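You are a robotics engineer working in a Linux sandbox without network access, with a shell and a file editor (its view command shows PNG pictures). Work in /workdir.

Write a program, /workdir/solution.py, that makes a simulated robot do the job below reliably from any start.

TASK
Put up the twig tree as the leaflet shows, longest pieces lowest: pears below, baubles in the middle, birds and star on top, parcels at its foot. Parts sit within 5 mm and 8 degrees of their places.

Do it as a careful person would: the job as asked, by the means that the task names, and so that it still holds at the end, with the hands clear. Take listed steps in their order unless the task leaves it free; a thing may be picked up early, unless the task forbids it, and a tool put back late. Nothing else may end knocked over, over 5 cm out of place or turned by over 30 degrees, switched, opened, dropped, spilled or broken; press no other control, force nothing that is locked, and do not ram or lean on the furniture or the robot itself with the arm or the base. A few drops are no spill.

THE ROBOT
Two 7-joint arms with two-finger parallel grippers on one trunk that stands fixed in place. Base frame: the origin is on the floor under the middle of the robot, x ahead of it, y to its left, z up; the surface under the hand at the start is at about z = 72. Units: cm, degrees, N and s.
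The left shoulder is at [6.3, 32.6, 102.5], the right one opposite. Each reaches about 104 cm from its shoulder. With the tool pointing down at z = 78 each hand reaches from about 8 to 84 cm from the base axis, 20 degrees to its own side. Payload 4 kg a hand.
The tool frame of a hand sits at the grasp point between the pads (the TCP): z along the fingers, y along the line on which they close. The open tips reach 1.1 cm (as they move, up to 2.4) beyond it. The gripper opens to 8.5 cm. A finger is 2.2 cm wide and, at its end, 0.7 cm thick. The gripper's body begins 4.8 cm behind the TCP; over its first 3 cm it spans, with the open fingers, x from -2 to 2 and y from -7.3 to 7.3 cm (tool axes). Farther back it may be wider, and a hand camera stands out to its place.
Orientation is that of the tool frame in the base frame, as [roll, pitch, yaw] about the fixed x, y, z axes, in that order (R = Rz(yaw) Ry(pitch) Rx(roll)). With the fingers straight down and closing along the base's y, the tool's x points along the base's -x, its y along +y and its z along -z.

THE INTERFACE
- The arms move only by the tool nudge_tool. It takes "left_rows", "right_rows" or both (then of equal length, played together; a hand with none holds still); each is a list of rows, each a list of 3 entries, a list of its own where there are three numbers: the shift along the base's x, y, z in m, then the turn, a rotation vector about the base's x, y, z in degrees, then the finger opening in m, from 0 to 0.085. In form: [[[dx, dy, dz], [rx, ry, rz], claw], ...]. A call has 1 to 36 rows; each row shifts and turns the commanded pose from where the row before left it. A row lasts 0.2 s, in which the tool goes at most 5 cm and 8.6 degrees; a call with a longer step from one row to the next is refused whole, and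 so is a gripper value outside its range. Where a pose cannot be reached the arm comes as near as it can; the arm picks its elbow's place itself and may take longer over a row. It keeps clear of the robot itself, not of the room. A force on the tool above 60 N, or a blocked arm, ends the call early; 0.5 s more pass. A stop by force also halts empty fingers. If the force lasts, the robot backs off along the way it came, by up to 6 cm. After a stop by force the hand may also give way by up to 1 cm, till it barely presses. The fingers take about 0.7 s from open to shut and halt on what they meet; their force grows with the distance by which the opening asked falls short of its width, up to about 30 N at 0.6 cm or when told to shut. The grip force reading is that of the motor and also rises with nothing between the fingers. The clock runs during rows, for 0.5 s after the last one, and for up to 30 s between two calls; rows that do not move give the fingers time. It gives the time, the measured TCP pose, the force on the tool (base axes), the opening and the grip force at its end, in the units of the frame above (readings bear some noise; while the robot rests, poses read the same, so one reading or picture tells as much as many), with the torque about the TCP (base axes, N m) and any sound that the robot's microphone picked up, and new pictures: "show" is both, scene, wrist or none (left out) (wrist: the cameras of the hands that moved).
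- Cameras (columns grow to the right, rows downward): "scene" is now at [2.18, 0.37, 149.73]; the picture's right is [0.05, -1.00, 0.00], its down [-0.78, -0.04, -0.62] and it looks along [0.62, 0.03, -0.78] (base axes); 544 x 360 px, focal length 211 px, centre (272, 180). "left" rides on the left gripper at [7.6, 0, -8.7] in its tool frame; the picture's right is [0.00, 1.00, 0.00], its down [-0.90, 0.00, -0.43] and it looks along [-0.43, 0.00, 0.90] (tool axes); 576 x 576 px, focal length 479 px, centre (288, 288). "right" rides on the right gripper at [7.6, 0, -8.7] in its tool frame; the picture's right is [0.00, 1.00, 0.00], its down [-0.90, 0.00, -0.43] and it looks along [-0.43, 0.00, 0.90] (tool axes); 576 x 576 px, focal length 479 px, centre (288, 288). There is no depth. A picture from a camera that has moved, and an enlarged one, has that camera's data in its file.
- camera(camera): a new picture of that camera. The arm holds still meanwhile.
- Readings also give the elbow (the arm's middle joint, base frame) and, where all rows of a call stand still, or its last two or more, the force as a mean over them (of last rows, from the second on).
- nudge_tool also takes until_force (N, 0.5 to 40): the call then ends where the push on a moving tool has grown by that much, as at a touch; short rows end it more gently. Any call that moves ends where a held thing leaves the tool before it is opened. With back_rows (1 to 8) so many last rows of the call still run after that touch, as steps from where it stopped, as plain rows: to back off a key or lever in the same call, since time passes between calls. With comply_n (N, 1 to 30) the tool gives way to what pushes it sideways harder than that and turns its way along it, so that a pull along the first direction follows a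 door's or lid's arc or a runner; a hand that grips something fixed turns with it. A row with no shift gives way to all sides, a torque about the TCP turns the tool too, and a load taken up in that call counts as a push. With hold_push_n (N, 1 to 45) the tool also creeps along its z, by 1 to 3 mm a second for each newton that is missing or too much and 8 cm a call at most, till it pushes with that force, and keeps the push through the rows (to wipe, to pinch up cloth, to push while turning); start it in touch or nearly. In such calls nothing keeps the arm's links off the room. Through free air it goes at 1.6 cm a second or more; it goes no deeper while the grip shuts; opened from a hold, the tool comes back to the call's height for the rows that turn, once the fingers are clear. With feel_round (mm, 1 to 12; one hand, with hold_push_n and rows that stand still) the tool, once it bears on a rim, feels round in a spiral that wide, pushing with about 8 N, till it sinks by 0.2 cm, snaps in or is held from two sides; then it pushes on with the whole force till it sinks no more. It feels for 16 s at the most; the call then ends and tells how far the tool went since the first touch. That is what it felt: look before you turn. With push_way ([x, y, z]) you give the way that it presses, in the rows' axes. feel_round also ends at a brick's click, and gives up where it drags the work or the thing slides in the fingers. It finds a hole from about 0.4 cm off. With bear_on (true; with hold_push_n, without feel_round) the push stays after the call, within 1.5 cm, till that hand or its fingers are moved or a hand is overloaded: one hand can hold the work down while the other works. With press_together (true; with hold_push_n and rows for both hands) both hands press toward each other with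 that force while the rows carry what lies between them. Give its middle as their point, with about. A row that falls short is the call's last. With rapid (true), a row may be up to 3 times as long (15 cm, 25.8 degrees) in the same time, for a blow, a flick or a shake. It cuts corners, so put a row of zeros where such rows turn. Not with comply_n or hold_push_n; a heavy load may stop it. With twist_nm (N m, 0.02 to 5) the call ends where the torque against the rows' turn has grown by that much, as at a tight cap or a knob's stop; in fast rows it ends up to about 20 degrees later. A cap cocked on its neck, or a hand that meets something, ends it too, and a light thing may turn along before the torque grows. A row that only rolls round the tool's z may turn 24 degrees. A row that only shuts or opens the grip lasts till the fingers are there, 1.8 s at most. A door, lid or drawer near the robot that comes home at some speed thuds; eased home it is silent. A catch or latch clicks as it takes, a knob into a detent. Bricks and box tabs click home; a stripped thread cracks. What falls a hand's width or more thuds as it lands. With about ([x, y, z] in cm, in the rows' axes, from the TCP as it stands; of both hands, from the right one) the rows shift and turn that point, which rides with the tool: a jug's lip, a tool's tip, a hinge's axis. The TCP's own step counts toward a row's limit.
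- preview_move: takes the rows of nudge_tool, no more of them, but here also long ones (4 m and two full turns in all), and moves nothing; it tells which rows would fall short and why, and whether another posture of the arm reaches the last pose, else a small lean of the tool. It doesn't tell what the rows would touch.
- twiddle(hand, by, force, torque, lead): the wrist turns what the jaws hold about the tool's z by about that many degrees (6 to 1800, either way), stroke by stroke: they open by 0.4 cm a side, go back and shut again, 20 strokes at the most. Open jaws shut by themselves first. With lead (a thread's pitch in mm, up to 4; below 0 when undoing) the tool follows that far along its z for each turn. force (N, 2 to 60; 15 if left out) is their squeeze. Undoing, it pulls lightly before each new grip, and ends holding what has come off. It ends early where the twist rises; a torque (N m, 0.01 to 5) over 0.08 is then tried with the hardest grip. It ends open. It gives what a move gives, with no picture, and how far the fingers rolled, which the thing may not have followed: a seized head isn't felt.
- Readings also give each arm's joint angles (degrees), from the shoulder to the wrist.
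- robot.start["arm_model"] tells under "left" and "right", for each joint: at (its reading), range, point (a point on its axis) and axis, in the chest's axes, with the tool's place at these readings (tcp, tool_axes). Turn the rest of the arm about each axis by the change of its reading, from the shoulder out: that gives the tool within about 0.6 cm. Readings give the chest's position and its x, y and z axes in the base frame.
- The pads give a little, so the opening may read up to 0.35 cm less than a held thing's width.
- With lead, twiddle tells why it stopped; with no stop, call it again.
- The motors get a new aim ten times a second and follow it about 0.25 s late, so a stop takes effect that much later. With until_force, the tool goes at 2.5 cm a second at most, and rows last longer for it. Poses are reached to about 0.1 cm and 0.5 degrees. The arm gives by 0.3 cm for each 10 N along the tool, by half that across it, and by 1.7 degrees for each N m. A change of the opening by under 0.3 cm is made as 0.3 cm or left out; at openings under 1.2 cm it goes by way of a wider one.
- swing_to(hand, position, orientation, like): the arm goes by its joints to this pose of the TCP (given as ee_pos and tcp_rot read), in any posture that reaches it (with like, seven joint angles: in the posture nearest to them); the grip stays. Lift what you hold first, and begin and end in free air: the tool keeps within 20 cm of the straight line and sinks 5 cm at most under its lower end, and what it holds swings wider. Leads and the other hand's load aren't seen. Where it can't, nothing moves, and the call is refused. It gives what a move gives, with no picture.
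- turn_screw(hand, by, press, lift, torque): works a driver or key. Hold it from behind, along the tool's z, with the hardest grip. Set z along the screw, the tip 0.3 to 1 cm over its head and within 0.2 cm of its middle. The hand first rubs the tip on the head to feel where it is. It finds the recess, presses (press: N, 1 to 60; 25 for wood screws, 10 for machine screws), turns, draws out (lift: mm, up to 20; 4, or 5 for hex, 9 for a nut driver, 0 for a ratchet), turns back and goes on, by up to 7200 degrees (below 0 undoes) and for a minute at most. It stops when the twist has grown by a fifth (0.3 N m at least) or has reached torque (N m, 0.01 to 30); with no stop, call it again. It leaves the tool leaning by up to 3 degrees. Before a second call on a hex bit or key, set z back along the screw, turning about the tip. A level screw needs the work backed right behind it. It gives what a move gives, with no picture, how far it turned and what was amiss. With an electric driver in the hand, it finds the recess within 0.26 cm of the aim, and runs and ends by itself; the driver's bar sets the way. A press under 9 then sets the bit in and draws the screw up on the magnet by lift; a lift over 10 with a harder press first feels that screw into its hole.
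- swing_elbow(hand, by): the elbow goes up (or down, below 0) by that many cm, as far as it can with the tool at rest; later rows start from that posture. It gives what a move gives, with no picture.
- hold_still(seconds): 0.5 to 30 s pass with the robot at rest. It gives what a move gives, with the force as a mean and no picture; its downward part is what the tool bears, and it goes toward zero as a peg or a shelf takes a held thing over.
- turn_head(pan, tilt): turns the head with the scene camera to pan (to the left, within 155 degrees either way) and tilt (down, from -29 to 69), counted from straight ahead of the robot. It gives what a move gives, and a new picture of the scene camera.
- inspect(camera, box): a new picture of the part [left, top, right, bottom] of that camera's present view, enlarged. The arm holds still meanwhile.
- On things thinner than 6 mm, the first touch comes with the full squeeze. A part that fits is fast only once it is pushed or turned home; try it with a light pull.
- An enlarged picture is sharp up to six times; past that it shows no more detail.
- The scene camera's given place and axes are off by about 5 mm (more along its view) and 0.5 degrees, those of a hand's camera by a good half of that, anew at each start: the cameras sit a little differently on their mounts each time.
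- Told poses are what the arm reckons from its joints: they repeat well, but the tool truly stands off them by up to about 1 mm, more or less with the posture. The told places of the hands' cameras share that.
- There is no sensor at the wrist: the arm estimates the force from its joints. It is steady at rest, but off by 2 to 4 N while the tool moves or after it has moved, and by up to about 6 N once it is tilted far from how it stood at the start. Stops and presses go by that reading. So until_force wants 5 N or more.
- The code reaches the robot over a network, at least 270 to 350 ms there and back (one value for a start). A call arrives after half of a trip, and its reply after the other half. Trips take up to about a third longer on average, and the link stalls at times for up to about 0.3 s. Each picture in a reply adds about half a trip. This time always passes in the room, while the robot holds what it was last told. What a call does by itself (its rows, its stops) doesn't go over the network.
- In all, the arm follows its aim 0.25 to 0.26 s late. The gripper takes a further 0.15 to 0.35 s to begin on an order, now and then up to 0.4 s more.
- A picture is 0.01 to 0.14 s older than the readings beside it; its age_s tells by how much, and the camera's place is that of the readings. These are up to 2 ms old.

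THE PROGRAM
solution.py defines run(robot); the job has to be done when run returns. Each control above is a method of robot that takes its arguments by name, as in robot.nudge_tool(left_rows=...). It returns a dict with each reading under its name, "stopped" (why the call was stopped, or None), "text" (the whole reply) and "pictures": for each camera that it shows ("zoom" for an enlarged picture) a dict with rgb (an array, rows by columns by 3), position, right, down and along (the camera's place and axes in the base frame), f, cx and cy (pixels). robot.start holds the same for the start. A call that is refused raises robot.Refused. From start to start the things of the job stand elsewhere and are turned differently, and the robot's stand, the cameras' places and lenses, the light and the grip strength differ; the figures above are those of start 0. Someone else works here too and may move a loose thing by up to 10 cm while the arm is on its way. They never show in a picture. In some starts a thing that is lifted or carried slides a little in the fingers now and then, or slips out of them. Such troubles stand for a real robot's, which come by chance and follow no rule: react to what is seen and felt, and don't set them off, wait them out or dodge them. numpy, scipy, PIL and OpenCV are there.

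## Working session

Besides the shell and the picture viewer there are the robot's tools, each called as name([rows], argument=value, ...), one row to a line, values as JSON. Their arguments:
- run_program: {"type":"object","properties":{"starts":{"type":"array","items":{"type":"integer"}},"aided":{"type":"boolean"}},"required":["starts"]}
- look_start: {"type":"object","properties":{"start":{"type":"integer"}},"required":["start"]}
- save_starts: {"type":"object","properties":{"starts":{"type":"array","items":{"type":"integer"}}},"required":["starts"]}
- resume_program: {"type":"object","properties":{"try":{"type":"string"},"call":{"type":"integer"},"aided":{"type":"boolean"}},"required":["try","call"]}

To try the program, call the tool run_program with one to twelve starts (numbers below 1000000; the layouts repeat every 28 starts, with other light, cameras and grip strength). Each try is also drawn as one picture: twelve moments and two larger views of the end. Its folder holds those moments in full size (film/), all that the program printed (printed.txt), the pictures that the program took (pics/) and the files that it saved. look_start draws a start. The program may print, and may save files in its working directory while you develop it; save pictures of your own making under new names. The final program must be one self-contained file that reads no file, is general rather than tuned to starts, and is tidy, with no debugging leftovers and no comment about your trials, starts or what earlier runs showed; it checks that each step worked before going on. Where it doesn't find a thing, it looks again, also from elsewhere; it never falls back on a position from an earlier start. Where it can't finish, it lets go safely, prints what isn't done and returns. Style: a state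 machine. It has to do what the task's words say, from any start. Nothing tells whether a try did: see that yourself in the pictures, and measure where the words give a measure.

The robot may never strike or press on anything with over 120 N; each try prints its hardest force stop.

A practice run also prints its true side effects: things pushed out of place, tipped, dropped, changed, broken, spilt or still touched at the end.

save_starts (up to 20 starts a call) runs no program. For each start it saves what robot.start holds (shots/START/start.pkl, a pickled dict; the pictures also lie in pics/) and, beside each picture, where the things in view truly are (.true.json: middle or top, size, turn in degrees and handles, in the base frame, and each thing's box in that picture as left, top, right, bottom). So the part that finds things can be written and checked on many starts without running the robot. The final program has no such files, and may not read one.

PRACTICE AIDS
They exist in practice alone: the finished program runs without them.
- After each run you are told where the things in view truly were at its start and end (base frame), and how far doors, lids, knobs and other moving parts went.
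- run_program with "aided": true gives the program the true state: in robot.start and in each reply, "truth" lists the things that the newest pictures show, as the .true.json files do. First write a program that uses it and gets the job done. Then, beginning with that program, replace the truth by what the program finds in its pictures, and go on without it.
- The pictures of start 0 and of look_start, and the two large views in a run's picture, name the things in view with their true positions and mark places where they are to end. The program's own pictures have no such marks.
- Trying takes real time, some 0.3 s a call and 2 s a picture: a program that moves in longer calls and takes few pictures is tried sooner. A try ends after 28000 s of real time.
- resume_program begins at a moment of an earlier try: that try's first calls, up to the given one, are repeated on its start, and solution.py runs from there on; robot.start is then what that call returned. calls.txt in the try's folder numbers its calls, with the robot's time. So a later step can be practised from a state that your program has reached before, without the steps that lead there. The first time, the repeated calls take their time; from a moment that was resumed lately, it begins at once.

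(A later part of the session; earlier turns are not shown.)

```bash
cd /workdir && cat src/i_work.py
```

```text
# ---------------------------------------------------------------------------
# What the two arms can do: move about, look, take, hand over, seat and put down.
# ---------------------------------------------------------------------------

CONFIRMED, DOUBTFUL, GLIMPSE = 0.5, 0.4, 25
GUARD = 12.0


class Astray(Trouble):
    """A thing is not where it was thought to be."""

    def __init__(self, thing):
        super().__init__(f"the {thing.kind.name} is not where it was")
        self.thing = thing


def must(stopped):
    if stopped:
        raise Trouble(f"a move was stopped: {stopped}")


class Worker:
    """The two arms at work in the scene."""

    def __init__(self, robot):
        self.arms = left, right = [Arm(robot, "left"), Arm(robot, "right")]
        left.other, right.other = right, left
        self.scene = Scene()
        self.planner = Planner(self.scene, self.arms)
        self.aim = None

    # Moving.

    def route(self, arm, goal, then=(), tries=None):
        """A way to the goal, if the other arm leaves the hand room there and at the pose that follows."""
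        other = Clutter(arm.other.clouds(), free=True)
        if min(other.hand_room(arm, tool) for tool in [goal, *then[:1]]) < 1.5:
            return None
        return Router(arm, goal, self.scene.clutter(more=arm.other.clouds())).route(then, tries)

    def drive(self, arm, route):
        """Goes along a route, with a rest at each corner. The elbow is swung where a leg asks for it."""
        path = []
        for posture, leg in route:
            if path and (posture is not None or not leg):
                must(arm.play(path))
                DEV.log("drive", arm.name, len(path), gap(arm.tool, path[-1]), arm.joints, round(arm.swivel(arm.joints)))  #D
                off, askew = gap(arm.tool, path[-1])
                if off > 0.8 or askew > 3:
                    raise Trouble(f"the {arm.name} arm fell short of its aim")
                path = []
            if posture is not None:
                arm.set_elbow(posture)
            path += path[-1:] + leg

    def travel(self, arm, goal, then=(), make_way=True):
        """Takes the hand to a pose. If there is no way, the other arm and then this one go home first."""
        self.aim = arm, goal
        for parked in [None] + [arm.other] * make_way + [arm]:
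            if parked:
                self.park(parked)
            route = self.route(arm, goal, then, tries=22 if make_way and not parked else None)
            if route:
                return self.drive(arm, route)
        raise Trouble(f"the {arm.name} arm finds no way")

    def park(self, arm):
        """Takes the arm to its home, in its usual posture."""
        if gap(arm.tool, arm.home)[0] < 1 and abs(arm.swivel(arm.joints) - SWIVEL) < 20:
            return
        route = self.route(arm, arm.home)
        if route:
            return self.drive(arm, route)
        DEV.log("swing home", arm.name)  #D
        above = shifted(arm.tool, max(106 - arm.tool[2, 3], 0) * EZ + 0.4 * (arm.home - arm.tool)[:3, 3] * [1, 1, 0])
        route = self.route(arm, above)
        if route:
            self.drive(arm, route)
        arm.swing(shifted(arm.home, 8 * EZ))
        must(arm.slide(arm.home, 4))

    def back_off(self, arm):
        """Draws the hand back or up, whichever is clearer."""
        clutter = self.scene.clutter(more=arm.other.clouds())
        ways = [shifted(arm.tool, LIFT * EZ), backed(arm.tool, LIFT)][::1 if arm.load else -1]
        arm.slide(max(ways, key=lambda way: round(min(clutter.hand_room(arm, t) for t in glide(arm.tool, way, 1.2)), 1)),
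                  1.0, until_force=25)

    # Looking.

    def view_from(self, arm, points, distances, azimuths, elevations, across=(0, 0, 0)):
        """Takes the hand's camera to where it sees these points, from one of these sides (the first are preferred),
        looking across a direction if it can. Tells whether it got there."""
        sides = list(itertools.product(distances, azimuths, elevations))
        eyes = [points.mean(0) + distance * bearing(azimuth, elevation) for distance, azimuth, elevation in sides]
        costs = [0.05 * abs(distance - distances[0]) + 0.04 * abs(elevation - elevations[0])
                 + 2 * (bearing(azimuth, elevation) @ across) ** 2 for distance, azimuth, elevation in sides]
        for tool in itertools.islice(self.planner.viewpoints(arm, points, eyes, costs), 0, 40, 3):
            route = self.route(arm, tool, tries=22)
            if route:
                self.aim = arm, tool
                self.drive(arm, route)
                return True
        return False

    def views_around(self, centre, distance=28, elevations=(65, 50, 80, 35)):
        """Pictures of a place from four sides, by the empty hands that get there."""
        views, points = [], centre + np.vstack([square(3, 0), square(7, 0)])
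        for side in (135, 45, -45, -135):
            for arm in sorted(self.arms, key=lambda arm: -arm.side * (centre[1] + 0.15 * side)):
                if not arm.load and self.view_from(arm, points, (distance, distance + 7), side + np.arange(-40, 41, 20), elevations):
                    views.append(arm.picture())
                    break
        return views

    def survey_views(self, round_):
        """Pictures of the whole table, each round from other places."""
        views, nudge = [], np.array([(0, 0, 0), (5, -7, -3), (-3, 5, 2)][round_ % 3])
        for arm in self.arms:
            self.park(arm.other)
            for k, x in enumerate((36, 48, 60, 70)):
                for y in (46, 28, 10)[::-1 if k % 2 else 1]:
                    lean = turn(EY * -(15 if x + nudge[0] > 62 else 0))
                    stations = (pose(nudge * [1, arm.side, 1] + (x, y * arm.side, z), lean @ DOWN) for z in (100, 107))
                    clutter = self.scene.clutter()
                    routes = (self.route(arm, s, tries=12) for s in stations if clutter.hand_room(arm, s) > 2)
                    route = next(filter(None, routes), None)
                    if route:
                        self.drive(arm, route)
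                        views.append(arm.picture())
        return views

    def confirm(self, thing, views, slack=None):
        """Fits a resting thing anew. Tells whether it is there, or None if the views show too little of it."""
        slack = slack or ((0.4, 0.4, 0.06, 0.3, 0.3, 8) if thing.upright else (0.4, 0.4, 0.08, 4, 4, 8))
        body = Body(*thing.solid, best_views(views, *thing.solid, 4), slack)
        locate([body], self.scene.solids([thing]))
        if body.seen < GLIMPSE:
            return None
        if body.score > CONFIRMED:
            thing.pose = thing.kind.like(body.pose, thing.pose)
        return body.score > CONFIRMED

    def take_stock(self, views, low, high, top=82):
        """Checks what is known to lie in a part of the table against new pictures, and looks there for what is missing."""
        scene = self.scene
        low, high = np.maximum(low, scene.table[0]), np.minimum(high, scene.table[1])
        for thing in [scene.base] * bool(scene.base) + [t for t in scene.things if t.kind in RACKS] + scene.loose:
            if (low < thing.centre[:2]).all() and (thing.centre[:2] < high).all() and self.confirm(thing, views) is False:
                self.find_again(thing, views, low - 10 * thing.kind.flat, high + 10 * thing.kind.flat)
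        for wanted, bottom, top in (([BASE] + RACKS, 73, 77.5), ([LEAFLET], 73, 80), (PARTS, 72.15, top)):
            wanted = self.missing(wanted)
            if wanted:
                found = search(views, (*low, bottom), (*high, top), scene.table, wanted, scene.things)
                DEV.log("found", [(t.kind.name, round(t.merit, 2), t.pose[:3, 3]) for t in found], "of", len(wanted))  #D
                scene.add(found)

    def find_again(self, thing, views, low, high):
        """Forgets a part that is gone from its place; the base or a rack is followed to its new place."""
        scene = self.scene
        if not thing.kind.flat:
            return scene.things.remove(thing)
        riders = scene.tree if thing is scene.base else [thing]
        known = [other for other in scene.things if other.kind.flat and other not in riders]
        for found in search(views, (*low, 73), (*high, 77.5), scene.table, [thing.kind], known):
            motion = found.pose @ inv(thing.pose)
            for rider in riders:
                rider.pose = motion @ rider.pose

    def missing(self, kinds):
        kinds = list(kinds)
        for thing in self.scene.things + [arm.load for arm in self.arms if arm.load]:
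            if thing.kind in kinds:
                kinds.remove(thing.kind)
        return kinds

    def calibrate(self):
        """Finds how the hands' cameras sit, and the large things on the table. Returns pictures of the table."""
        for arm in self.arms:
            arm.swing(pose((40, 42 * arm.side, 100), DOWN))
        finger_views = []
        for arm in self.arms:
            arm.grip(3.0)
            finger_views.append(arm.picture())
            arm.mount = mount_by_fingers(finger_views[-1])
            arm.grip(8.5)
        views = self.survey_views(0)
        table = self.scene.table = table_outline(views)
        large = search(views, (*table[0], 73), (*table[1], 77.5), table, [BASE] + RACKS, [])
        refine_mounts(self.arms, finger_views, views, large)
        self.scene.add(large)
        return views

    def held_body(self, arm, views):
        """What the arm holds, ready to be fitted: the pads fix it across, but it may have slid and turned along them."""
        if not arm.holds_on():
            raise Trouble(f"the {arm.load.kind.name} has slipped out")
        across, askew = (0.04, 0.6) if arm.hold.flush else (0.08, 5.0)
        return Body(arm.load.kind.shape, arm.tool @ inv(arm.hold.squared()), views, (0.25, across, 0.25, askew, 6, askew),
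                    arm.tool[:3, :3], arm.hold.spot)

    @staticmethod
    def bearer_body(step, views):
        """The part that a step's part goes on, ready to be fitted. The joints below it leave it some play."""
        bearer, joint = step.parent.part, step.offset[:3, 3]
        slack = (0.25, 0.25, 0.1, 0.4, 0.4, 2) if bearer.kind is BASE else (0.3, 0.3, 0.15, 1, 1, 3)
        return Body(bearer.kind.shape, levelled(bearer.pose, joint), views, slack, pivot=joint)

    def measure(self, arm, views, step=None):
        """Finds how a part sits in the arm's hand and, for a step, where its place is. Tells whether the part fits well."""
        bodies = [self.held_body(arm, views)] + ([self.bearer_body(step, views)] if step else [])
        locate(bodies, self.scene.solids([step and step.parent.part]), [view for view in views if view.hand is not arm])
        if step and bodies[1].score > DOUBTFUL:
            step.parent.part.pose = bodies[1].pose
        elif step and bodies[1].seen > 2 * GLIMPSE:
            raise Astray(step.parent.part)
        if bodies[0].score > DOUBTFUL:
            arm.hold = arm.hold.found_at(inv(arm.load.kind.like(bodies[0].pose, bodies[0].first)) @ arm.tool)
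        return bodies[0].score > DOUBTFUL

    # Handling.

    @staticmethod
    def close_in(arm, grasp):
        """Brings the open fingers in along their length."""
        near = backed(grasp, 4)
        must(arm.play(glide(arm.tool, near, 1) + glide(near, grasp, 0.5), until_force=GUARD))

    @staticmethod
    def close_on(arm, thing, hold):
        """Shuts the fingers, and checks by their opening that they have the thing."""
        arm.grip(0)
        DEV.log("grip", arm.name, thing.kind.name, hold.width, arm.width, arm.force)  #D
        if not max(hold.width - 0.5, 0.2) < arm.width < hold.width + 0.5:
            arm.grip(hold.gape)
            raise Trouble(f"the fingers missed the {thing.kind.name}")
        arm.load, arm.hold = thing, hold

    def let_go(self, arm, back=STANDOFF):
        """Opens the fingers and draws them back."""
        arm.grip(arm.hold.gape)
        arm.load = None
        must(arm.slide(backed(arm.tool, back), 1.5))

    def take(self, pick):
        """Looks at a thing from near by and grips it. Does nothing, and tells so, if it lies otherwise than planned."""
        _, arm, thing, hold = pick
        planned = thing.pose @ hold.tool
        arm.opening = hold.gape
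        self.travel(arm, backed(planned, STANDOFF), [planned, shifted(planned, LIFT * EZ)])
        if not self.confirm(thing, [arm.picture(thing.centre, thing.kind.shape.radius + 2)]):
            raise Astray(thing)
        grasp = lifted_clear(thing.pose @ hold.tool, hold.width, hold.gape, TABLE + 0.12)
        if gap(grasp, planned)[0] > 0.5 or gap(grasp, planned)[1] > 6:
            return False
        self.close_in(arm, grasp)
        self.close_on(arm, thing, hold.found_at(inv(thing.pose) @ grasp))
        return True

    def lift(self, arm):
        self.scene.things.remove(arm.load)
        first = shifted(arm.tool, 2 * EZ)
        must(arm.play(glide(arm.tool, first, 0.5) + glide(first, shifted(arm.tool, LIFT * EZ), 1.3)))

    def draw_base(self, arm, site):
        """Takes most of the weight off the held base, draws it to the site and lets go."""
        base, start = self.scene.base, arm.tool
        end = shifted(start, (site - base.pose[:3, 3]) * [1, 1, 0])
        up, over = shifted(start, 0.7 * EZ), shifted(end, 0.7 * EZ)
        arm.play(glide(start, up, 0.3) + glide(up, over, 0.8) + glide(over, end, 0.3) + [end] * 2)
        self.scene.move_tree(pose((arm.tool - start)[:3, 3] * [1, 1, 0]))
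        self.let_go(arm, STANDOFF + 3)
        if not self.confirm(base, [arm.picture()], (0.6, 0.6, 0.06, 0.2, 0.2, 8)):
            raise Astray(base)

    def hand_over(self, giver, exchange):
        taker, thing, taken = giver.other, giver.load, exchange.taken
        shape, meeting = thing.kind.shape, exchange.place @ giver.hold.tool
        self.travel(giver, meeting, [backed(meeting, STANDOFF)])
        self.measure(giver, [giver.picture()])
        taker.opening = taken.gape
        planned = giver.load_pose @ taken.tool
        self.travel(taker, backed(planned, STANDOFF), make_way=False)
        views = [taker.picture(apply(giver.load_pose, shape.centre), shape.radius + 1.5), giver.picture()]
        body = Body(shape, giver.load_pose, views, (0.25, 0.25, 0.25, 5, 5, 5), pivot=giver.hold.spot)
        locate([body], self.scene.solids(), views[1:])
        if body.score < DOUBTFUL or not giver.holds_on():
            raise Trouble(f"the {thing.kind.name} is not held as it should be")
        place = thing.kind.like(body.pose, body.first)
        giver.hold = giver.hold.found_at(inv(place) @ views[1].pose @ inv(CAMERA @ giver.mount))
        grasp = place @ taken.tool
        giving_hand = Clutter([(apply(place @ giver.hold.tool, gripper(giver.width).skin(0.6)), 0.0)], free=True)
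        if min(giving_hand.room(gripper(taken.gape), backed(grasp, by)) for by in (0, 2, 4)) < 0.1:
            raise Trouble(f"the {thing.kind.name} has moved too close to the fingers that hold it")
        self.close_in(taker, grasp)
        self.close_on(taker, thing, taken)
        self.let_go(giver)

    def watch(self, arm, step):
        """Takes the other hand to where it sees the joint from the side. Tells whether it could."""
        joint = apply(step.place, (0, 0, 0.3))
        points = np.vstack([joint + ring(1.0, 0.3, 6), joint + ring(1.0, step.depth + 0.6, 6)])
        own_sight = unit(joint - (arm.tool @ CAMERA)[:3, 3])
        return self.view_from(arm.other, points, (26, 32, 21), range(0, 360, 15), (18, 28, 38, 48), own_sight)

    @staticmethod
    def joint_views(arm, step, watched):
        middle = apply(step.place, step.kind.shape.centre * [0.6, 0, 0.5])
        return [arm.picture()] + ([arm.other.picture(middle, 0.6 * step.kind.shape.radius + 2.5)] if watched else [])

    def seat(self, arm, step):
        """Lines the held part up over its place by sight, pushes it home and lets go. Returns pictures of the result."""
        def over(height):
            return shifted(step.place @ arm.hold.tool, height * EZ)

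        def off_by(height):
            return gap(arm.load_pose, shifted(step.place, height * EZ))

        part, hover, misses = arm.load, step.depth + 0.6, 0
        self.travel(arm, over(LIFT), [over(0)])
        self.measure(arm, [arm.picture()], step)
        must(arm.slide(over(hover), 0.5, until_force=GUARD))
        watched = self.watch(arm, step)
        for _ in range(8):
            if not self.measure(arm, self.joint_views(arm, step, watched), step):
                raise Trouble(f"the {part.kind.name} is not held as it should be")
            off, askew = off_by(hover)
            DEV.log("hover", show(inv(shifted(step.place, hover * EZ)) @ arm.load_pose))  #D
            if self.scene.clutter().room(gripper(arm.hold.gape), over(0), table=False) < -0.05:
                raise Trouble(f"the {part.kind.name} has slid so that the fingers would not fit in")
            if off < 0.25 and askew < 2.5:
                home = self.push_home(arm, step, feel=misses > 0)
                if home and self.measure(arm, self.joint_views(arm, step, watched), step) and off_by(0)[0] < 0.25:
                    break
                misses += 1
                must(arm.slide(shifted(arm.tool, (over(hover) - arm.tool)[2, 3] * EZ), 0.4))
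            must(arm.slide(over(hover), 0.5))
        else:
            raise Trouble(f"the {part.kind.name} does not go in")
        part.pose, part.upright = arm.load_pose, True
        self.scene.things.append(part)
        self.let_go(arm, 5)
        return self.joint_views(arm, step, watched)

    @staticmethod
    def push_home(arm, step, feel):
        """Lowers the held part into its joint; on the rim it may feel round for the hole. Tells whether it went in."""
        seat = step.place @ arm.hold.tool
        start = shifted(seat, (step.depth + 0.4) * EZ)
        stopped = arm.play([start] * 2 + glide(start, shifted(seat, -0.08 * EZ), 0.2), until_force=8)
        DEV.log("push", stopped, show(inv(step.place) @ arm.load_pose), arm.force)  #D
        if stopped and feel and step.kind not in ORNAMENTS and arm.tool[2, 3] - seat[2, 3] > 0.15:
            arm.play([arm.tool] * 2, hold_push_n=8, feel_round=4, push_way=[0, 0, -1])
            DEV.log("feel", show(inv(step.place) @ arm.load_pose), arm.force, DEV.reply["text"][:300])  #D
        return arm.tool[2, 3] - seat[2, 3] < 0.2

    def sits_right(self, part, step, views):
        """Fits a part, and the one that bears it, to the pictures. Tells whether it sits in its place."""
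        bodies = [Body(*part.solid, views, (0.25, 0.25, 0.2, 3, 3, 3), pivot=(0, 0, 0)), self.bearer_body(step, views)]
        locate(bodies, self.scene.solids([part, step.parent.part]), views[1:])
        for thing, body in zip((part, step.parent.part), bodies):
            if body.score > DOUBTFUL:
                thing.pose = thing.kind.like(body.pose, thing.pose)
        DEV.log("SITS", part.kind.name, show(inv(step.place) @ part.kind.like(part.pose, step.place)))  #D
        return bodies[0].score > DOUBTFUL and step.takes(part.pose)

    def inspect_tree(self):
        """Looks at the tree from all round. What no longer sits in its place is looked for, and counts as loose again."""
        scene = self.scene
        top = max(part.centre[2] for part in scene.tree) + 4
        middle = np.r_[scene.base.pose[:2, 3], (TABLE + top) / 2]
        views = self.views_around(middle, 30, (35, 45, 25, 55))
        if self.confirm(scene.base, views, (0.3, 0.3, 0.1, 0.3, 0.3, 3)) is False:
            self.find_again(scene.base, views, middle[:2] - 22, middle[:2] + 22)
        for step in scene.steps[1:]:
            if step.part:
                step.part.pose = step.kind.like(step.place, step.part.pose)
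                there = self.confirm(step.part, views, (0.25, 0.25, 0.2, 2, 2, 3))
                DEV.log("INSPECT", step.kind.name, there, show(inv(step.place) @ step.kind.like(step.part.pose, step.place)))  #D
                step.sound = there is None or there and step.takes(step.part.pose)
        for step in scene.steps[:0:-1]:
            if step.part and not step.sound and not any(above.part and above.parent is step for above in scene.steps):
                step.part = None
        self.take_stock(views, middle[:2] - 16, middle[:2] + 16, top + 2)

    def put_down(self, arm, site):
        self.measure(arm, [arm.picture()])
        hold, place = self.planner.resting_place(arm, site)
        thing, tool = arm.load, place @ hold.tool
        self.travel(arm, shifted(tool, LIFT * EZ), [tool])
        arm.slide(shifted(tool, -0.1 * EZ), 0.5, until_force=6)
        if not arm.holds_on():
            raise Trouble(f"the {thing.kind.name} has slipped out")
        thing.pose, thing.upright = place, place[2, 2] > 0.99
        self.scene.add([thing])
        self.let_go(arm)
        if not self.confirm(thing, [arm.picture(thing.centre, thing.kind.shape.radius + 2)]):
            raise Astray(thing)
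```

```bash
cd /workdir && cat src/j_job.py; cat exp/t8.py; cat tools/dev.py tools/load.py
```

```text
# ---------------------------------------------------------------------------
# The job, as a state machine.
# ---------------------------------------------------------------------------

State = enum.Enum("State", "SURVEY CHOOSE MAKE_ROOM MOVE_BASE REARRANGE PICK_UP CARRY HAND_OVER SEAT VERIFY "
                           "PUT_DOWN RECOVER LOOK_AGAIN INSPECT FINISH DONE")
MOST_TROUBLES, MOST_STATES, MOST_SURVEYS, MOST_SHIFTS = 40, 700, 5, 8
AWKWARD = 8.5


class Job:
    """Each state is a method that does its part and returns the next state. Trouble leads to RECOVER."""

    def __init__(self, robot):
        self.worker = Worker(robot)
        self.scene, self.planner, self.arms = self.worker.scene, self.worker.planner, self.worker.arms
        self.site = self.pick = self.step = self.exchange = self.trouble = self.suspect = None
        self.placed, self.views = None, []
        self.room_made = self.inspected = False
        self.stuck = []
        self.troubles = self.surveys = self.hauls = self.fumbles = 0
        self.shifts = collections.Counter()

    def run(self):
        state = State.SURVEY
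        for count in itertools.count():
            if state is State.DONE:
                return
            if self.troubles > MOST_TROUBLES or count > MOST_STATES:
                state = State.FINISH
            DEV.log("==", state.name, self.step.kind.name if self.step else "")  #D
            try:
                state = getattr(self, state.name.lower())()
            except Trouble as trouble:
                DEV.log("!! TROUBLE", trouble)  #D
                self.trouble, state = trouble, State.RECOVER

    @property
    def holder(self):
        return next((arm for arm in self.arms if arm.load), None)

    def survey(self):
        """Looks over the whole table."""
        if self.surveys >= MOST_SURVEYS:
            return State.FINISH
        self.surveys += 1
        views = self.worker.calibrate() if self.scene.table is None else self.worker.survey_views(self.surveys - 1)
        self.worker.take_stock(views, *self.scene.table)
        return State.CHOOSE

    def choose(self):
        """Picks the next step of the leaflet and the part for it."""
        scene = self.scene
        if self.holder:
            return State.CARRY
        if not scene.base or self.surveys == 1 and self.worker.missing(PARTS + RACKS + [LEAFLET]) and not self.room_made:
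            return State.SURVEY
        if not self.room_made:
            return State.MAKE_ROOM
        scene.claim()
        steps = scene.open_steps()
        if not steps:
            return State.FINISH if self.inspected else State.INSPECT
        options = [(self.planner.pick_for(part, step), step, part) for step in steps for part in scene.loose if part.kind is step.kind]
        if not options:
            return State.SURVEY
        self.pick, self.step, _ = min(options, key=lambda option: option[0].cost)
        DEV.log("options", [round(float(o[0].cost), 1) for o in options])  #D
        return State.PICK_UP if self.pick.cost < AWKWARD else State.REARRANGE

    def rearrange(self):
        """The next part lies badly: moves it, or what hems it in, to a better place."""
        scene, planner = self.scene, self.planner
        parts = [part for part in scene.loose if part.kind in [step.kind for step in scene.open_steps()]]
        movable = [part for part in parts if self.shifts[part.kind] < MOST_SHIFTS]
        pick = cheapest(map(planner.any_pick, movable))
        if np.isfinite(self.pick.cost) and (np.isinf(pick.cost) or self.pick.thing in self.shifts):
            return State.PICK_UP
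        if np.isinf(pick.cost):
            pick = cheapest(planner.any_pick(thing) for part in parts for thing in planner.hemming(part) if not self.shifts[thing])
        if np.isinf(pick.cost):
            pick = cheapest(map(planner.makeshift_pick, movable))
        if np.isinf(pick.cost):
            self.suspect = parts[0].centre
            raise Trouble(f"the {parts[0].kind.name} cannot be gripped where it lies")
        return self.shift(pick)

    def shift(self, pick):
        self.pick, self.step = pick, None
        return State.PICK_UP

    def make_room(self):
        """Clears the way for the base to a site within easy reach, and takes away what the tree would shut in."""
        scene, planner = self.scene, self.planner
        self.site = planner.site(self.stuck) if self.hauls < 3 else scene.base.pose[:3, 3]
        DEV.log("site", self.site, scene.base.pose[:3, 3])  #D
        if np.linalg.norm(self.site - scene.base.pose[:3, 3]) > 1:
            in_the_way = planner.in_the_way(self.site)
            if not in_the_way:
                return State.MOVE_BASE
            pick = cheapest(planner.any_pick(part) for part in in_the_way if self.shifts[part] < 2)
            if np.isfinite(pick.cost):
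                return self.shift(pick)
            self.stuck += in_the_way
            return State.MAKE_ROOM
        for part in scene.loose:
            to_come = scene.clouds_to_come(max(step.stage for step in scene.steps if step.kind is part.kind))
            later = planner.any_pick(part, to_come).cost
            if later > 3 and self.shifts[part] < 2:
                pick = planner.any_pick(part)
                if pick.cost < later - 2:
                    return self.shift(pick)
        self.room_made = True
        return State.CHOOSE

    def move_base(self):
        pick = self.planner.haul(self.site)
        self.hauls += 1
        DEV.log("haul", pick.cost, pick.arm and pick.arm.name)  #D
        if np.isfinite(pick.cost) and self.worker.take(pick):
            self.worker.draw_base(pick.arm, self.site)
        return State.CHOOSE

    def pick_up(self):
        DEV.log("pick", self.pick.thing.kind.name, self.pick.thing.pose[:3, 3], round(float(self.pick.cost), 1), self.pick.arm.name, self.pick.hold.width, self.pick.hold.gape, (self.pick.thing.pose @ self.pick.hold.tool)[:3, 2])  #D
        if not self.worker.take(self.pick):
            return State.CHOOSE
        self.worker.lift(self.pick.arm)
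        self.fumbles = 0
        return State.CARRY

    def carry(self):
        """Decides where the held part goes: to its place, to the other hand, or back onto the table."""
        arm = self.holder
        if not self.step or self.fumbles > 3 or self.step not in self.scene.open_steps():
            return State.PUT_DOWN
        cost, hold = self.planner.berth(arm, self.step.place) if arm.hold.firm else (np.inf, None)
        if np.isfinite(cost):
            arm.hold = hold
            return State.SEAT
        self.exchange = self.planner.handing(arm, self.step)
        return State.HAND_OVER if np.isfinite(self.exchange.cost) else State.PUT_DOWN

    def hand_over(self):
        self.fumbles += 1
        self.worker.hand_over(self.holder, self.exchange)
        return State.CARRY

    def seat(self):
        self.fumbles += 1
        self.placed, self.inspected = self.holder.load, False
        self.views = self.worker.seat(self.holder, self.step)
        return State.VERIFY

    def verify(self):
        if not self.worker.sits_right(self.placed, self.step, self.views):
            raise Astray(self.placed)
        self.step.part = self.placed
        return State.CHOOSE

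    def put_down(self):
        self.shifts.update([self.holder.load, self.holder.load.kind])
        self.worker.put_down(self.holder, self.site)
        return State.CHOOSE

    def recover(self):
        """Frees the hands, and works out what has to be looked for."""
        worker, astray = self.worker, getattr(self.trouble, "thing", None)
        self.troubles += 1
        if astray:
            self.suspect = astray.centre
        for arm in self.arms:
            if arm.load:
                arm.grip(0)
            if arm.load and not arm.holds_on():
                self.suspect, arm.load = arm.tool[:3, 3], None
        if worker.aim:
            self.planner.failed.append(worker.aim)
            worker.back_off(worker.aim[0])
        if astray and len(self.scene.tree) > 1 and astray in self.scene.tree + [self.placed]:
            return State.INSPECT
        return State.CHOOSE if self.suspect is None else State.LOOK_AGAIN

    def look_again(self):
        """Looks closely at a part of the table, and then at the tree if it stands near."""
        centre, self.suspect = np.r_[self.suspect[:2], TABLE + 1], None
        if self.holder:
            self.worker.park(self.holder)
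        self.worker.take_stock(self.worker.views_around(centre), centre[:2] - 16, centre[:2] + 16)
        near_tree = self.scene.base and np.linalg.norm(self.scene.base.centre - centre) < 16
        return State.INSPECT if near_tree and len(self.scene.tree) > 4 else State.CHOOSE

    def inspect(self):
        self.suspect = None
        if self.holder:
            self.worker.park(self.holder)
        self.worker.inspect_tree()
        self.inspected = True
        return State.CHOOSE

    def finish(self):
        """Puts down what is still held, takes the hands away and tells what is not done."""
        for arm in self.arms:
            for _ in range(3):
                try:
                    if arm.load and arm.holds_on():
                        self.worker.put_down(arm, self.site)
                    self.worker.park(arm)
                    break
                except Trouble as trouble:
                    self.planner.failed.append(self.worker.aim)
                    print(f"The {arm.name} arm is not yet clear: {trouble}.")
        undone = [step.kind.name for step in self.scene.steps if not step.part]
        print(f"Not in place: {', '.join(undone)}." if undone else "The tree is up.")
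        return State.DONE


def run(robot):
    Job(robot).run()
exec(open('/workdir/tools/load.py').read())
def show(T): return np.r_[T[:3,3],turn_vector(T[:3,:3])]
np.set_printoptions(precision=2,suppress=True,linewidth=170)
def solve(d,last=10**9):
    R=records(d); Vr=[r[2] for r in R if r[0]=='view']; L=[r[2] for r in R if r[0]=='locate']
    bs=[(l['call'],l['out'][k][0]) for l in L for k,b in enumerate(l['bodies']) if b[0]=='base' and l['call']<last]
    B=bs[-1][1]; first=min(c for c,p in bs if np.linalg.norm(p[:3,3]-B[:3,3])<1.5 and gap(p,B)[1]<3); first=0 if first==bs[0][0] else first
    out={}
    for h in ('left','right'):
        rs=[r for r in Vr if r['hand']==h]; fing=rs[1]['mount']; ref=rs[-1]['mount']
        rs=[r for r in rs[1:] if first<=r['call']<last]; vs=[]
        for r in rs:
            T=r['told']@ref; p=apply(inv(T),B[:3,3]+4*EZ); px=np.array(r['centre'])+r['f']*p[:2]/p[2]
            if 8<p[2]<45 and (px>20).all() and (px<556).all(): vs.append(r)
        if len(vs)>30: vs=vs[::len(vs)//30+1]
        vs=[mkview(r,fing) for r in vs]
        body=Body(BASE.shape,B,vs,(1,1,1,0.3,0.3,3)); c=fit([body],(0.8,0.6,0.4,0.3,0.2,0.12,0.08,0.06),loose=[(vs,(1,1,1,1,1,1))],count=300)[0]
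        M=fing@c; tip=apply(inv(CAMERA),(0,0,1.5))
        print(d,h,len(vs),'fing',show(fing),'ref',show(ref),'\n      bundle',show(M),'base',body.pose[:3,3],round(body.score,2),'tip err fing',apply(inv(M)@fing,tip)-tip,'ref',apply(inv(M)@ref,tip)-tip)
        res=[]
        for v in vs:
            b=Body(BASE.shape,body.pose,[v],(0.2,0.2,0.2,0.01,0.01,0.01)); fit([b],(0.3,0.15,0.08,0.05),count=300)
            if b.score>0.5 and b.seen>100: res.append(v.pose[:3,:3].T@b.drift()[:3])
        print('      res sd',np.std(res,0),'max',np.abs(res).max(0),len(res))
for a in sys.argv[1:]:
    d,_,n=a.partition(':'); solve(d,int(n or 10**9))
import pickle,time,traceback
np.set_printoptions(precision=2,suppress=True,linewidth=200)
def show(T): return np.r_[T[:3,3],turn_vector(T[:3,:3])]
class Dev:
    def __init__(s): s.out=None; s.n=0; s.clock=0; s.calls=0; s.on=True
    def log(s,*a):
        if not s.on: return
        if s.out is None: s.out=open('out.txt','w'); s.t0=time.time()
        print(f'[{s.calls} {s.clock:.0f}s r{time.time()-s.t0:.0f} c{time.process_time():.0f}]',*a,file=s.out,flush=True)
    def dump(s,rec):
        if not s.on: return
        with open('log.pkl','ab') as f: pickle.dump(rec,f)
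    def view(s,v):
        v.n=s.n; s.n+=1; a=v.hand
        s.dump(('view',v.n,dict(call=s.calls,hand=a.name,told=v.told,mount=a.mount,f=v.f,centre=v.centre,tool=v.tool,width=v.width,otool=a.other.tool,owidth=a.other.width,ojoints=a.other.joints,joints=a.joints,jpg=cv2.imencode('.png',v.rgb)[1] if KEEP else None)))
KEEP=True
DEV=Dev()
_call=Arm.call
def _logged(self,control,**kw):
    r=_call(self,control,**kw); DEV.calls+=1; DEV.clock=r.get('clock',DEV.clock); DEV.reply=r
    if r.get('stopped'): DEV.log('  stopped:',self.name,r['stopped'],self.force)
    for l in r.get('text','').split('\n'):
        if 'sound' in l.lower() or 'short' in l.lower(): DEV.log('  text:',l[:200])
    return r
Arm.call=_logged
_locate=locate
def _name(shape):
    for k in set(PARTS+RACKS+[BASE,LEAFLET]):
        if k.shape is shape: return k.name
def locate(bodies,others=(),loose=(),sweep=3.0):
    rec=dict(call=DEV.calls,bodies=[(_name(b.shape),b.first,b.sway,b.pivot,[v.n for v in b.views]) for b in bodies],others=[(_name(s),p) for s,p in others],loose=[v.n for v in loose],cams={v.n:v.pose for b in bodies for v in b.views})
    t=time.process_time(); _locate(bodies,others,loose,sweep); rec['out']=[(b.pose,b.score) for b in bodies]; rec['outcams']={v.n:v.pose for b in bodies for v in b.views}; DEV.dump(('locate',DEV.calls,rec))
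    f=lambda a:'['+' '.join(f'{x:.2f}'.replace('0.','.') for x in a[:3])+' '+' '.join(f'{x:.1f}' for x in a[3:])+']'
    DEV.log('loc',f'{time.process_time()-t:.1f}s',*[f"| {_name(b.shape)} "+' '.join(f'v{v.n}:{h.mean():.2f}/{len(h)}' for v,h in b.hits.items())+' '+f(show(inv(b.first)@b.pose)) for b in bodies],*['cam'+f(show(inv(rec['cams'][v.n])@v.pose)) for v in loose[:1]])
exec(open('/workdir/tools/common.py').read()); exec(open('/workdir/tools/shapefit.py').read())
class FakeRobot:
    class Refused(Exception): pass
    def __init__(s,n=3): s.start=pickle.load(open(f'/workdir/shots/{n}/start.pkl','rb'))
def arms(n=3):
    r=FakeRobot(n); L,R=Arm(r,'left'),Arm(r,'right'); L.other,R.other=R,L; return {'left':L,'right':R}
ARMS=arms()
def records(d):
    out=[]
    with open(f'/workdir/runs/{d}/log.pkl','rb') as f:
        while True:
            try: out.append(pickle.load(f))
            except EOFError: return out
def mkview(r,mount=None):
    a=ARMS[r['hand']]; o=a.other; o.joints,o.tool,o.width=r['ojoints'],r['otool'],r['owidth']; T=r['told']
    v=View(dict(rgb=cv2.imdecode(r['jpg'],1),position=T[:3,3],along=T[:3,2],down=T[:3,1],f=r['f'],cx=r['centre'][0]+.5,cy=r['centre'][1]+.5),r['mount'] if mount is None else mount,a,[(gripper(r['width']),r['tool'])]+o.masks())
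    v.tool,v.width=r['tool'],r['width']; return v
def views_of(d): return [mkview(r[2]) for r in records(d) if r[0]=='view']
```

```bash
cd /workdir && cat src/h_plan.py
```

```text
# ---------------------------------------------------------------------------
# Choosing holds, meeting places, viewpoints and free spots. Costs are in no unit; inf means "not possible".
# ---------------------------------------------------------------------------

STANDOFF, LIFT, BASE_RADIUS = 7.0, 4.5, 8.2


def ranked(costs, surcharge, limit=6000):
    """Yields (cost, index), the cheapest first. The slow surcharge is worked out only where it may matter."""
    waiting = []
    for k in np.argsort(costs)[:min(limit, np.isfinite(costs).sum())]:
        while waiting and waiting[0][0] <= costs[k]:
            yield heapq.heappop(waiting)
        total = costs[k] + surcharge(k)
        if np.isfinite(total):
            heapq.heappush(waiting, (total, k))
    yield from sorted(waiting)


def shortfall(room, least, plenty, weight):
    """The cost of having less than plenty of room."""
    return np.where(room < least, np.inf, weight * np.maximum(plenty - room, 0) / (plenty - least))


def poise(arm, tools):
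    """The cost of the arm's posture at these poses and a little way back from them."""
    ease = np.minimum(arm.ease(tools), arm.ease(backed(tools, STANDOFF)))
    tilt = np.degrees(np.arccos(np.clip(-tools[..., 2, 2], -1, 1)))
    across = arm.side * backed(tools, WRIST_TO_TCP / 2)[..., 1, 3]
    return shortfall(ease, 1, 18, 2.0) + (tilt / 50) ** 2 + shortfall(across, -42, -12, 1.5)


def arm_crowding(arm, tools, clutter):
    return shortfall(min(clutter.arm_room(arm.spine(tool)) for tool in tools), 1.5, 4, 1.0)


class Berths:
    """How an arm can have its hand on a thing in a given place, by each of some holds."""

    def __init__(self, arm, kind, place, holds, clutter, dislike):
        self.arm, self.kind, self.place, self.holds, self.clutter, self._best = arm, kind, place, holds, clutter, {}
        self.tools = place @ kind.twins @ np.array([hold.tool for hold in holds])[:, None]
        self.costs = np.zeros(self.tools.shape[:2])
        sizes = np.array([(hold.width, hold.gape) for hold in holds])
        spots = (place @ kind.twins @ np.array([(*hold.spot, 1) for hold in holds])[:, None, :, None])[..., :3, 0]
        for size in np.unique(sizes, axis=0):
            group = (sizes == size).all(1)
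            self.tools[group] = lifted_clear(self.tools[group], *size, TABLE + 0.15)
            self.costs[group] = shortfall(cover(self.tools[group], spots[group], size[0]), 0.12, 0.6, 2.0)
        possible = np.isfinite(self.costs)
        self.costs[possible] += poise(arm, self.tools[possible]) + dislike(arm, self.tools[possible])
        self.bounds = self.costs.min(1)

    def crowding(self, tool, hold):
        cost, hand = 0.0, gripper(hold.gape)
        for passed, weight in ((tool, 0.8), (backed(tool, 1), 1.0), (backed(tool, 3), 0.5), (shifted(tool, LIFT / 2 * EZ), 0.5),
                               (shifted(tool, LIFT * EZ), 0.5), (backed(tool, STANDOFF), 0.5)):
            cost += shortfall(self.clutter.room(hand, passed, table=False), 0.12, 0.8, weight)
            if np.isinf(cost):
                return cost
        return cost + arm_crowding(self.arm, [tool, backed(tool, STANDOFF)], self.clutter)

    def best(self, k):
        """The least cost for a hold, and the hold as it then is in the place's frame."""
        if k not in self._best:
            options = ranked(self.costs[k], lambda twin: self.crowding(self.tools[k, twin], self.holds[k]))
            cost, twin = next(options, (np.inf, 0))
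            hold = self.holds[k].seen_from(self.kind.twins[twin])
            self._best[k] = cost, hold._replace(tool=inv(self.place) @ self.tools[k, twin])
        return self._best[k]


def good_holds(*berths):
    """Yields (cost, index) of the holds that serve at all of these berths, the best first."""
    def surcharge(k):
        extra = 0.0
        for berth in berths:
            extra += berth.best(k)[0] - berth.bounds[k] if np.isfinite(extra) else 0
        return extra

    return ranked(sum(berth.bounds for berth in berths) + [hold.cost for hold in berths[0].holds], surcharge)


class Pick(NamedTuple):
    cost: float
    arm: Arm = None
    thing: Thing = None
    hold: Hold = None


class Exchange(NamedTuple):
    """A hand-over: the holds of the giver and of the taker, and the thing's pose as they meet."""

    cost: float
    given: Hold = None
    taken: Hold = None
    place: np.ndarray = None


NO_PICK = Pick(np.inf)


def cheapest(options):
    return min(options, key=lambda option: option.cost, default=NO_PICK)


def off_line(points, a, b):
    """How far these points lie from the stretch between a and b, seen from above."""
    points, a, b = points[..., :2], a[:2], b[:2]
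    along = np.clip((points - a) @ (b - a) / max((b - a) @ (b - a), 1e-9), 0, 1)
    return np.linalg.norm(points - a - along[..., None] * (b - a), axis=-1)


class Planner:
    """Weighs the ways to do things in a scene. It dislikes the hand poses that have led to trouble."""

    def __init__(self, scene, arms):
        self.scene, self.arms, self.failed = scene, arms, []

    def dislike(self, arm, tools):
        cost = np.zeros(tools.shape[:-2])
        for failed_arm, tool in self.failed:
            if failed_arm is arm:
                near = np.linalg.norm(tools[..., :3, 3] - tool[:3, 3], axis=-1) < 8
                cost += 1.5 * near * ((tools[..., :3, :3] * tool[:3, :3]).sum((-1, -2)) > 2.8)
        return cost

    def berths(self, arm, kind, place, holds, clutter):
        return Berths(arm, kind, place, holds, clutter, self.dislike)

    def picks(self, arm, thing, holds, clutter, *further):
        """Yields the ways to pick a thing up by holds that also serve at the further berths."""
        start = self.berths(arm, thing.kind, thing.pose, holds, clutter)
        for cost, k in good_holds(start, *further):
            yield Pick(cost, arm, thing, start.best(k)[1])

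    def any_pick(self, thing, more=(), without=()):
        clutter = self.scene.clutter([thing, *without], more)
        return cheapest(next(self.picks(arm, thing, thing.kind.holds, clutter), NO_PICK) for arm in self.arms)

    def hemming(self, part):
        """The loose things near a part, the nearest first, that have to go before it can be picked up."""
        apart = {thing: cdist(thing.cloud[0], part.cloud[0]).min() for thing in self.scene.loose if thing is not part}
        near = sorted((thing for thing in apart if apart[thing] < 9), key=apart.get)
        return next((near[:k + 1] for k in range(len(near)) if np.isfinite(self.any_pick(part, without=near[:k + 1]).cost)), [])

    def makeshift_pick(self, thing):
        """For a thing in a tight spot: the best of many holds that differ a little from the usual ones from above."""
        ups = [thing.pose[2, :3] @ hold.tool[:3, :3] for hold in thing.kind.holds]
        usual = [hold for hold, up in zip(thing.kind.holds, ups) if up[2] < -0.4 and abs(up[1]) < 0.5]
        rng = np.random.default_rng(len(self.failed))
        holds = [hold.varied(rng) for hold in itertools.islice(itertools.cycle(usual), 15000)]
        return cheapest(next(self.picks(arm, thing, holds, self.scene.clutter()), NO_PICK) for arm in self.arms if holds)

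    def pick_for(self, thing, step, more=()):
        """The best way to pick a thing up for a step: to seat it with the same hand, or else to hand it over."""
        kind, clutter = thing.kind, self.scene.clutter([thing], more)
        seats = {arm: self.berths(arm, kind, step.place, kind.firm_holds, clutter) for arm in self.arms}
        options = [next(self.picks(arm, thing, kind.firm_holds, clutter, seats[arm]), NO_PICK) for arm in self.arms]
        for arm in self.arms:
            if cheapest(options).cost > 5:
                picks = itertools.islice(self.picks(arm, thing, kind.holds, clutter), 60)
                found = self.exchange(arm, kind, [pick.hold._replace(cost=pick.cost) for pick in picks],
                                      seats[arm.other], clutter)
                options.append(Pick(found.cost + 1, arm, thing, found.given))
        return cheapest(options)

    def berth(self, arm, place, more=()):
        """The cost of bringing what the arm holds to a place, and its hold as it then is in that place's frame."""
        return self.berths(arm, arm.load.kind, place, [arm.hold], self.scene.clutter(more=more)).best(0)

    def handing(self, arm, step):
        """The best way to hand what the arm holds to the other, for a step."""
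        clutter = self.scene.clutter()
        seat = self.berths(arm.other, step.kind, step.place, step.kind.firm_holds, clutter)
        return self.exchange(arm, step.kind, [arm.hold._replace(cost=0)], seat, clutter)

    def exchange(self, giver, kind, givens, seat, clutter):
        """The best hand-over from one of the given holds to one that serves at the seat."""
        @functools.cache
        def giving_hand(k):
            return Clutter([(apply(givens[k].tool, gripper(givens[k].width + 0.6).skin(0.6)), 0.0)], free=True)

        def closeness(index):
            k, taken = pairs[index]
            rooms = (giving_hand(k).room(gripper(taken.gape), backed(taken.tool, by)) for by in (0, 2, 4))
            return shortfall(min(rooms), 0.2, 0.8, 1.5)

        takens = [seat.holds[k].seen_from(twin)._replace(cost=cost)
                  for cost, k in itertools.islice(good_holds(seat), 80 if givens else 0) for twin in kind.twins]
        pairs = [(k, taken) for k, given in enumerate(givens) for taken in takens
                 if given.tool[:3, 2] @ taken.tool[:3, 2] < 0.45]
        costs = np.array([givens[k].cost + taken.cost for k, taken in pairs])
        options = [Exchange(np.inf)]
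        for cost, index in itertools.islice(ranked(costs, closeness, 500), 10):
            given, taken = givens[pairs[index][0]], pairs[index][1]
            extra, place = self.meeting(giver, given, taken, clutter)
            options.append(Exchange(cost + extra / 2, given, taken, place))
            if extra < 3:
                break
        return cheapest(options)

    def meeting(self, giver, given, taken, clutter):
        """The cost and the pose of the best place for a thing between two hands with these holds."""
        def crowding(k):
            spines = [arm.spine(tools[k]) for arm, tools, _ in hands]
            cost = shortfall(cdist(*spines).min(), 16, 22, 1.0)
            for arm, tools, hold in hands:
                passed = [tools[k], backed(tools[k], STANDOFF)]
                cost += arm_crowding(arm, passed, clutter)
                cost += shortfall(min(clutter.room(gripper(hold.gape), tool) for tool in passed), 2.9, 3, 0)
            return cost

        spots = np.random.default_rng(0).uniform((36, -25, 86), (58, 25, 104), (6000, 3))
        giving = np.tile(np.eye(4), (len(spots), 1, 1))
        giving[:, :3, :3], giving[:, :3, 3] = all_turns(len(spots)), spots
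        giving = giving[giving[:, 1, 2] * giver.side < 0]
        hands = [(giver, giving, given), (giver.other, giving @ inv(given.tool) @ taken.tool, taken)]
        costs = sum(poise(arm, tools) + self.dislike(arm, tools) for arm, tools, _ in hands)
        costs += 0.04 * (giving[:, 2, 3] - 86) + shortfall(hands[1][1][:, 1, 2] * giver.side, 0, 0.3, 0.5)
        cost, k = next(ranked(costs, crowding, 200), (np.inf, 0))
        return cost, giving[k] @ inv(given.tool)

    def viewpoints(self, arm, points, eyes, costs):
        """Yields the tool's poses that show these points from one of the eyes, which have these costs; best first."""
        def surcharge(k):
            cost = shortfall(clutter.room(gripper(arm.width), tools[k]), 2.0, 3.0, 1.0) + arm_crowding(arm, [tools[k]], clutter)
            if np.isinf(cost):
                return cost
            return cost + shortfall(1 - hidden_from(cameras[k, :3, 3], points, solids).mean(), 0.3, 1.0, 4.0)

        clutter = self.scene.clutter(more=arm.other.clouds())
        solids = self.scene.solids() + arm.other.masks()
        rolls = np.array([yawed(roll) for roll in range(0, 360, 30)])
        cameras = np.array([pose(eye, frame(points.mean(0) - eye, EZ + 0.01 * EX)) for eye in eyes])
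        cameras = (cameras[:, None] @ rolls).reshape(-1, 4, 4)
        tools = cameras @ inv(CAMERA)
        costs = np.repeat(costs, len(rolls)) + shortfall(arm.ease(tools), 6, 25, 1.5) + self.dislike(arm, tools)
        costs += 0.01 * np.linalg.norm(tools[:, :3, 3] - arm.tool[:3, 3], axis=1)
        costs += 0.15 * (3 - (tools[:, :3, :3] * arm.tool[:3, :3]).sum((1, 2)))
        return (tools[k] for _, k in ranked(costs, surcharge, 500))

    def in_the_way(self, site):
        """The things that the base would run into on its way to a site."""
        start = self.scene.base.pose[:3, 3]
        found = []
        for thing in self.scene.things:
            points = thing.cloud[0]
            passed, now = off_line(points, start, site), off_line(points, start, start)
            if thing not in self.scene.tree and ((passed < BASE_RADIUS + 1) & (passed < now - 0.1)).any():
                found.append(thing)
        return found

    def site(self, stuck):
        """Where to build: within easy reach of both arms, and with little to clear away. `stuck` parts must stay."""
        def clearing(k):
            things = self.in_the_way(sites[k])
            if any(thing.kind.flat or thing in stuck for thing in things):
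                return np.inf
            near = [thing for thing in self.scene.things if thing not in things + self.scene.tree
                    and off_line(thing.cloud[0], sites[k], sites[k]).min() < BASE_RADIUS + 3]
            return len(things) + 0.4 * len(near)

        moves = np.array([(x, y, 0) for x in range(-26, 1, 2) for y in range(-16, 17, 2)], float)
        sites = self.scene.base.pose[:3, 3] + moves
        reach = np.max([np.linalg.norm(sites[:, :2] - arm.shoulder[:2], axis=1) for arm in self.arms], axis=0)
        costs = 0.45 * np.maximum(reach - 62, 0) + moves.any(1) + 0.03 * np.linalg.norm(moves, axis=1)
        costs[moves.any(1) & (sites[:, 0] < 44)] = np.inf
        return sites[next(ranked(costs, clearing))[1]]

    def haul(self, site):
        """The best hold to draw the base to a site by. Far out, the arm bears its weight only with the hand slanted."""
        base, clutter = self.scene.base, self.scene.clutter(self.scene.tree)
        options = []
        for arm in self.arms:
            wrists = [apply(base.pose @ hold.tool, (0, 0, -WRIST_TO_TCP)) for hold in BASE.holds]
            strains = np.maximum(np.linalg.norm(wrists - arm.shoulder, axis=1) - 52, 0) / 6
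            holds = [hold._replace(cost=hold.cost + strain) for hold, strain in zip(BASE.holds, strains)]
            way = [self.berths(arm, BASE, shifted(base.pose, share * (site - base.pose[:3, 3])), holds, clutter)
                   for share in (0.33, 0.67, 1.0)]
            options.append(next(self.picks(arm, base, holds, clutter, *way), NO_PICK))
        return cheapest(options)

    def free_spots(self, arm, site):
        """Yields free spots on the table for what the arm holds, well apart; the handiest first."""
        scene, radius = self.scene, arm.load.kind.shape.radius
        spots = np.array([(x, y, TABLE) for x in range(34, 69, 2) for y in range(-50, 51, 2)], float)
        others = np.vstack([thing.cloud[0][::3, :2] for thing in scene.things])
        free = np.minimum(cdist(spots[:, :2], others).min(1), table_margin(scene.table, spots) - 4) - radius
        aside = off_line(spots, scene.base.pose[:3, 3], site) - BASE_RADIUS - radius
        costs = shortfall(free, 1.5, 5, 2.0) + shortfall(aside, 3, 10, 1.5) + shortfall(spots[:, 1] * arm.side, -30, 10, 1.3)
        costs += 0.08 * np.abs(spots[:, 0] - 46) + 0.01 * np.linalg.norm(spots - arm.load.centre, axis=1)
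        while np.isfinite(costs.min()):
            spot = spots[costs.argmin()]
            yield spot
            costs[np.linalg.norm(spots - spot, axis=1) < 12] = np.inf

    def resting_place(self, arm, site):
        """The hold and the place on the table for what the arm holds: a steady one from where it will be easy to use,
        or else one with the hand straight down."""
        def laid(rest, spot):
            place = shifted(rest, -apply(rest, kind.shape.centre))
            return shifted(place, spot + (0.03 - apply(place, kind.shape.points)[:, 2].min()) * EZ)

        def later_cost(place):
            return min((self.pick_for(Thing(kind, place), step, to_come).cost for step in steps), default=0)

        kind = arm.load.kind
        steps = [step for step in self.scene.steps if step.kind is kind and not step.part]
        to_come = self.scene.clouds_to_come(steps[0].stage - 1) if steps else []
        for rests in (kind.rests + [arm.load.pose] * (not arm.load.upright), [pose(rot=DOWN) @ inv(arm.hold.tool)]):
            best = (np.inf, None, None)
            for spot in itertools.islice(self.free_spots(arm, site), 4):
                places = [laid(yawed(yaw) @ rest, spot) for rest in rests for yaw in range(0, 360, 30)]
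                options = sorted((self.berth(arm, place) + (place,) for place in places), key=lambda option: option[0])
                for cost, hold, place in options[:14]:
                    if np.isfinite(cost) and best[0] > 4:
                        best = min(best, (cost / 3 + min(later_cost(place), 50), hold, place), key=lambda option: option[0])
                if best[0] < 9:
                    break
            if best[1]:
                return best[1:]
        raise Trouble(f"there is no free place for the {kind.name}")
```

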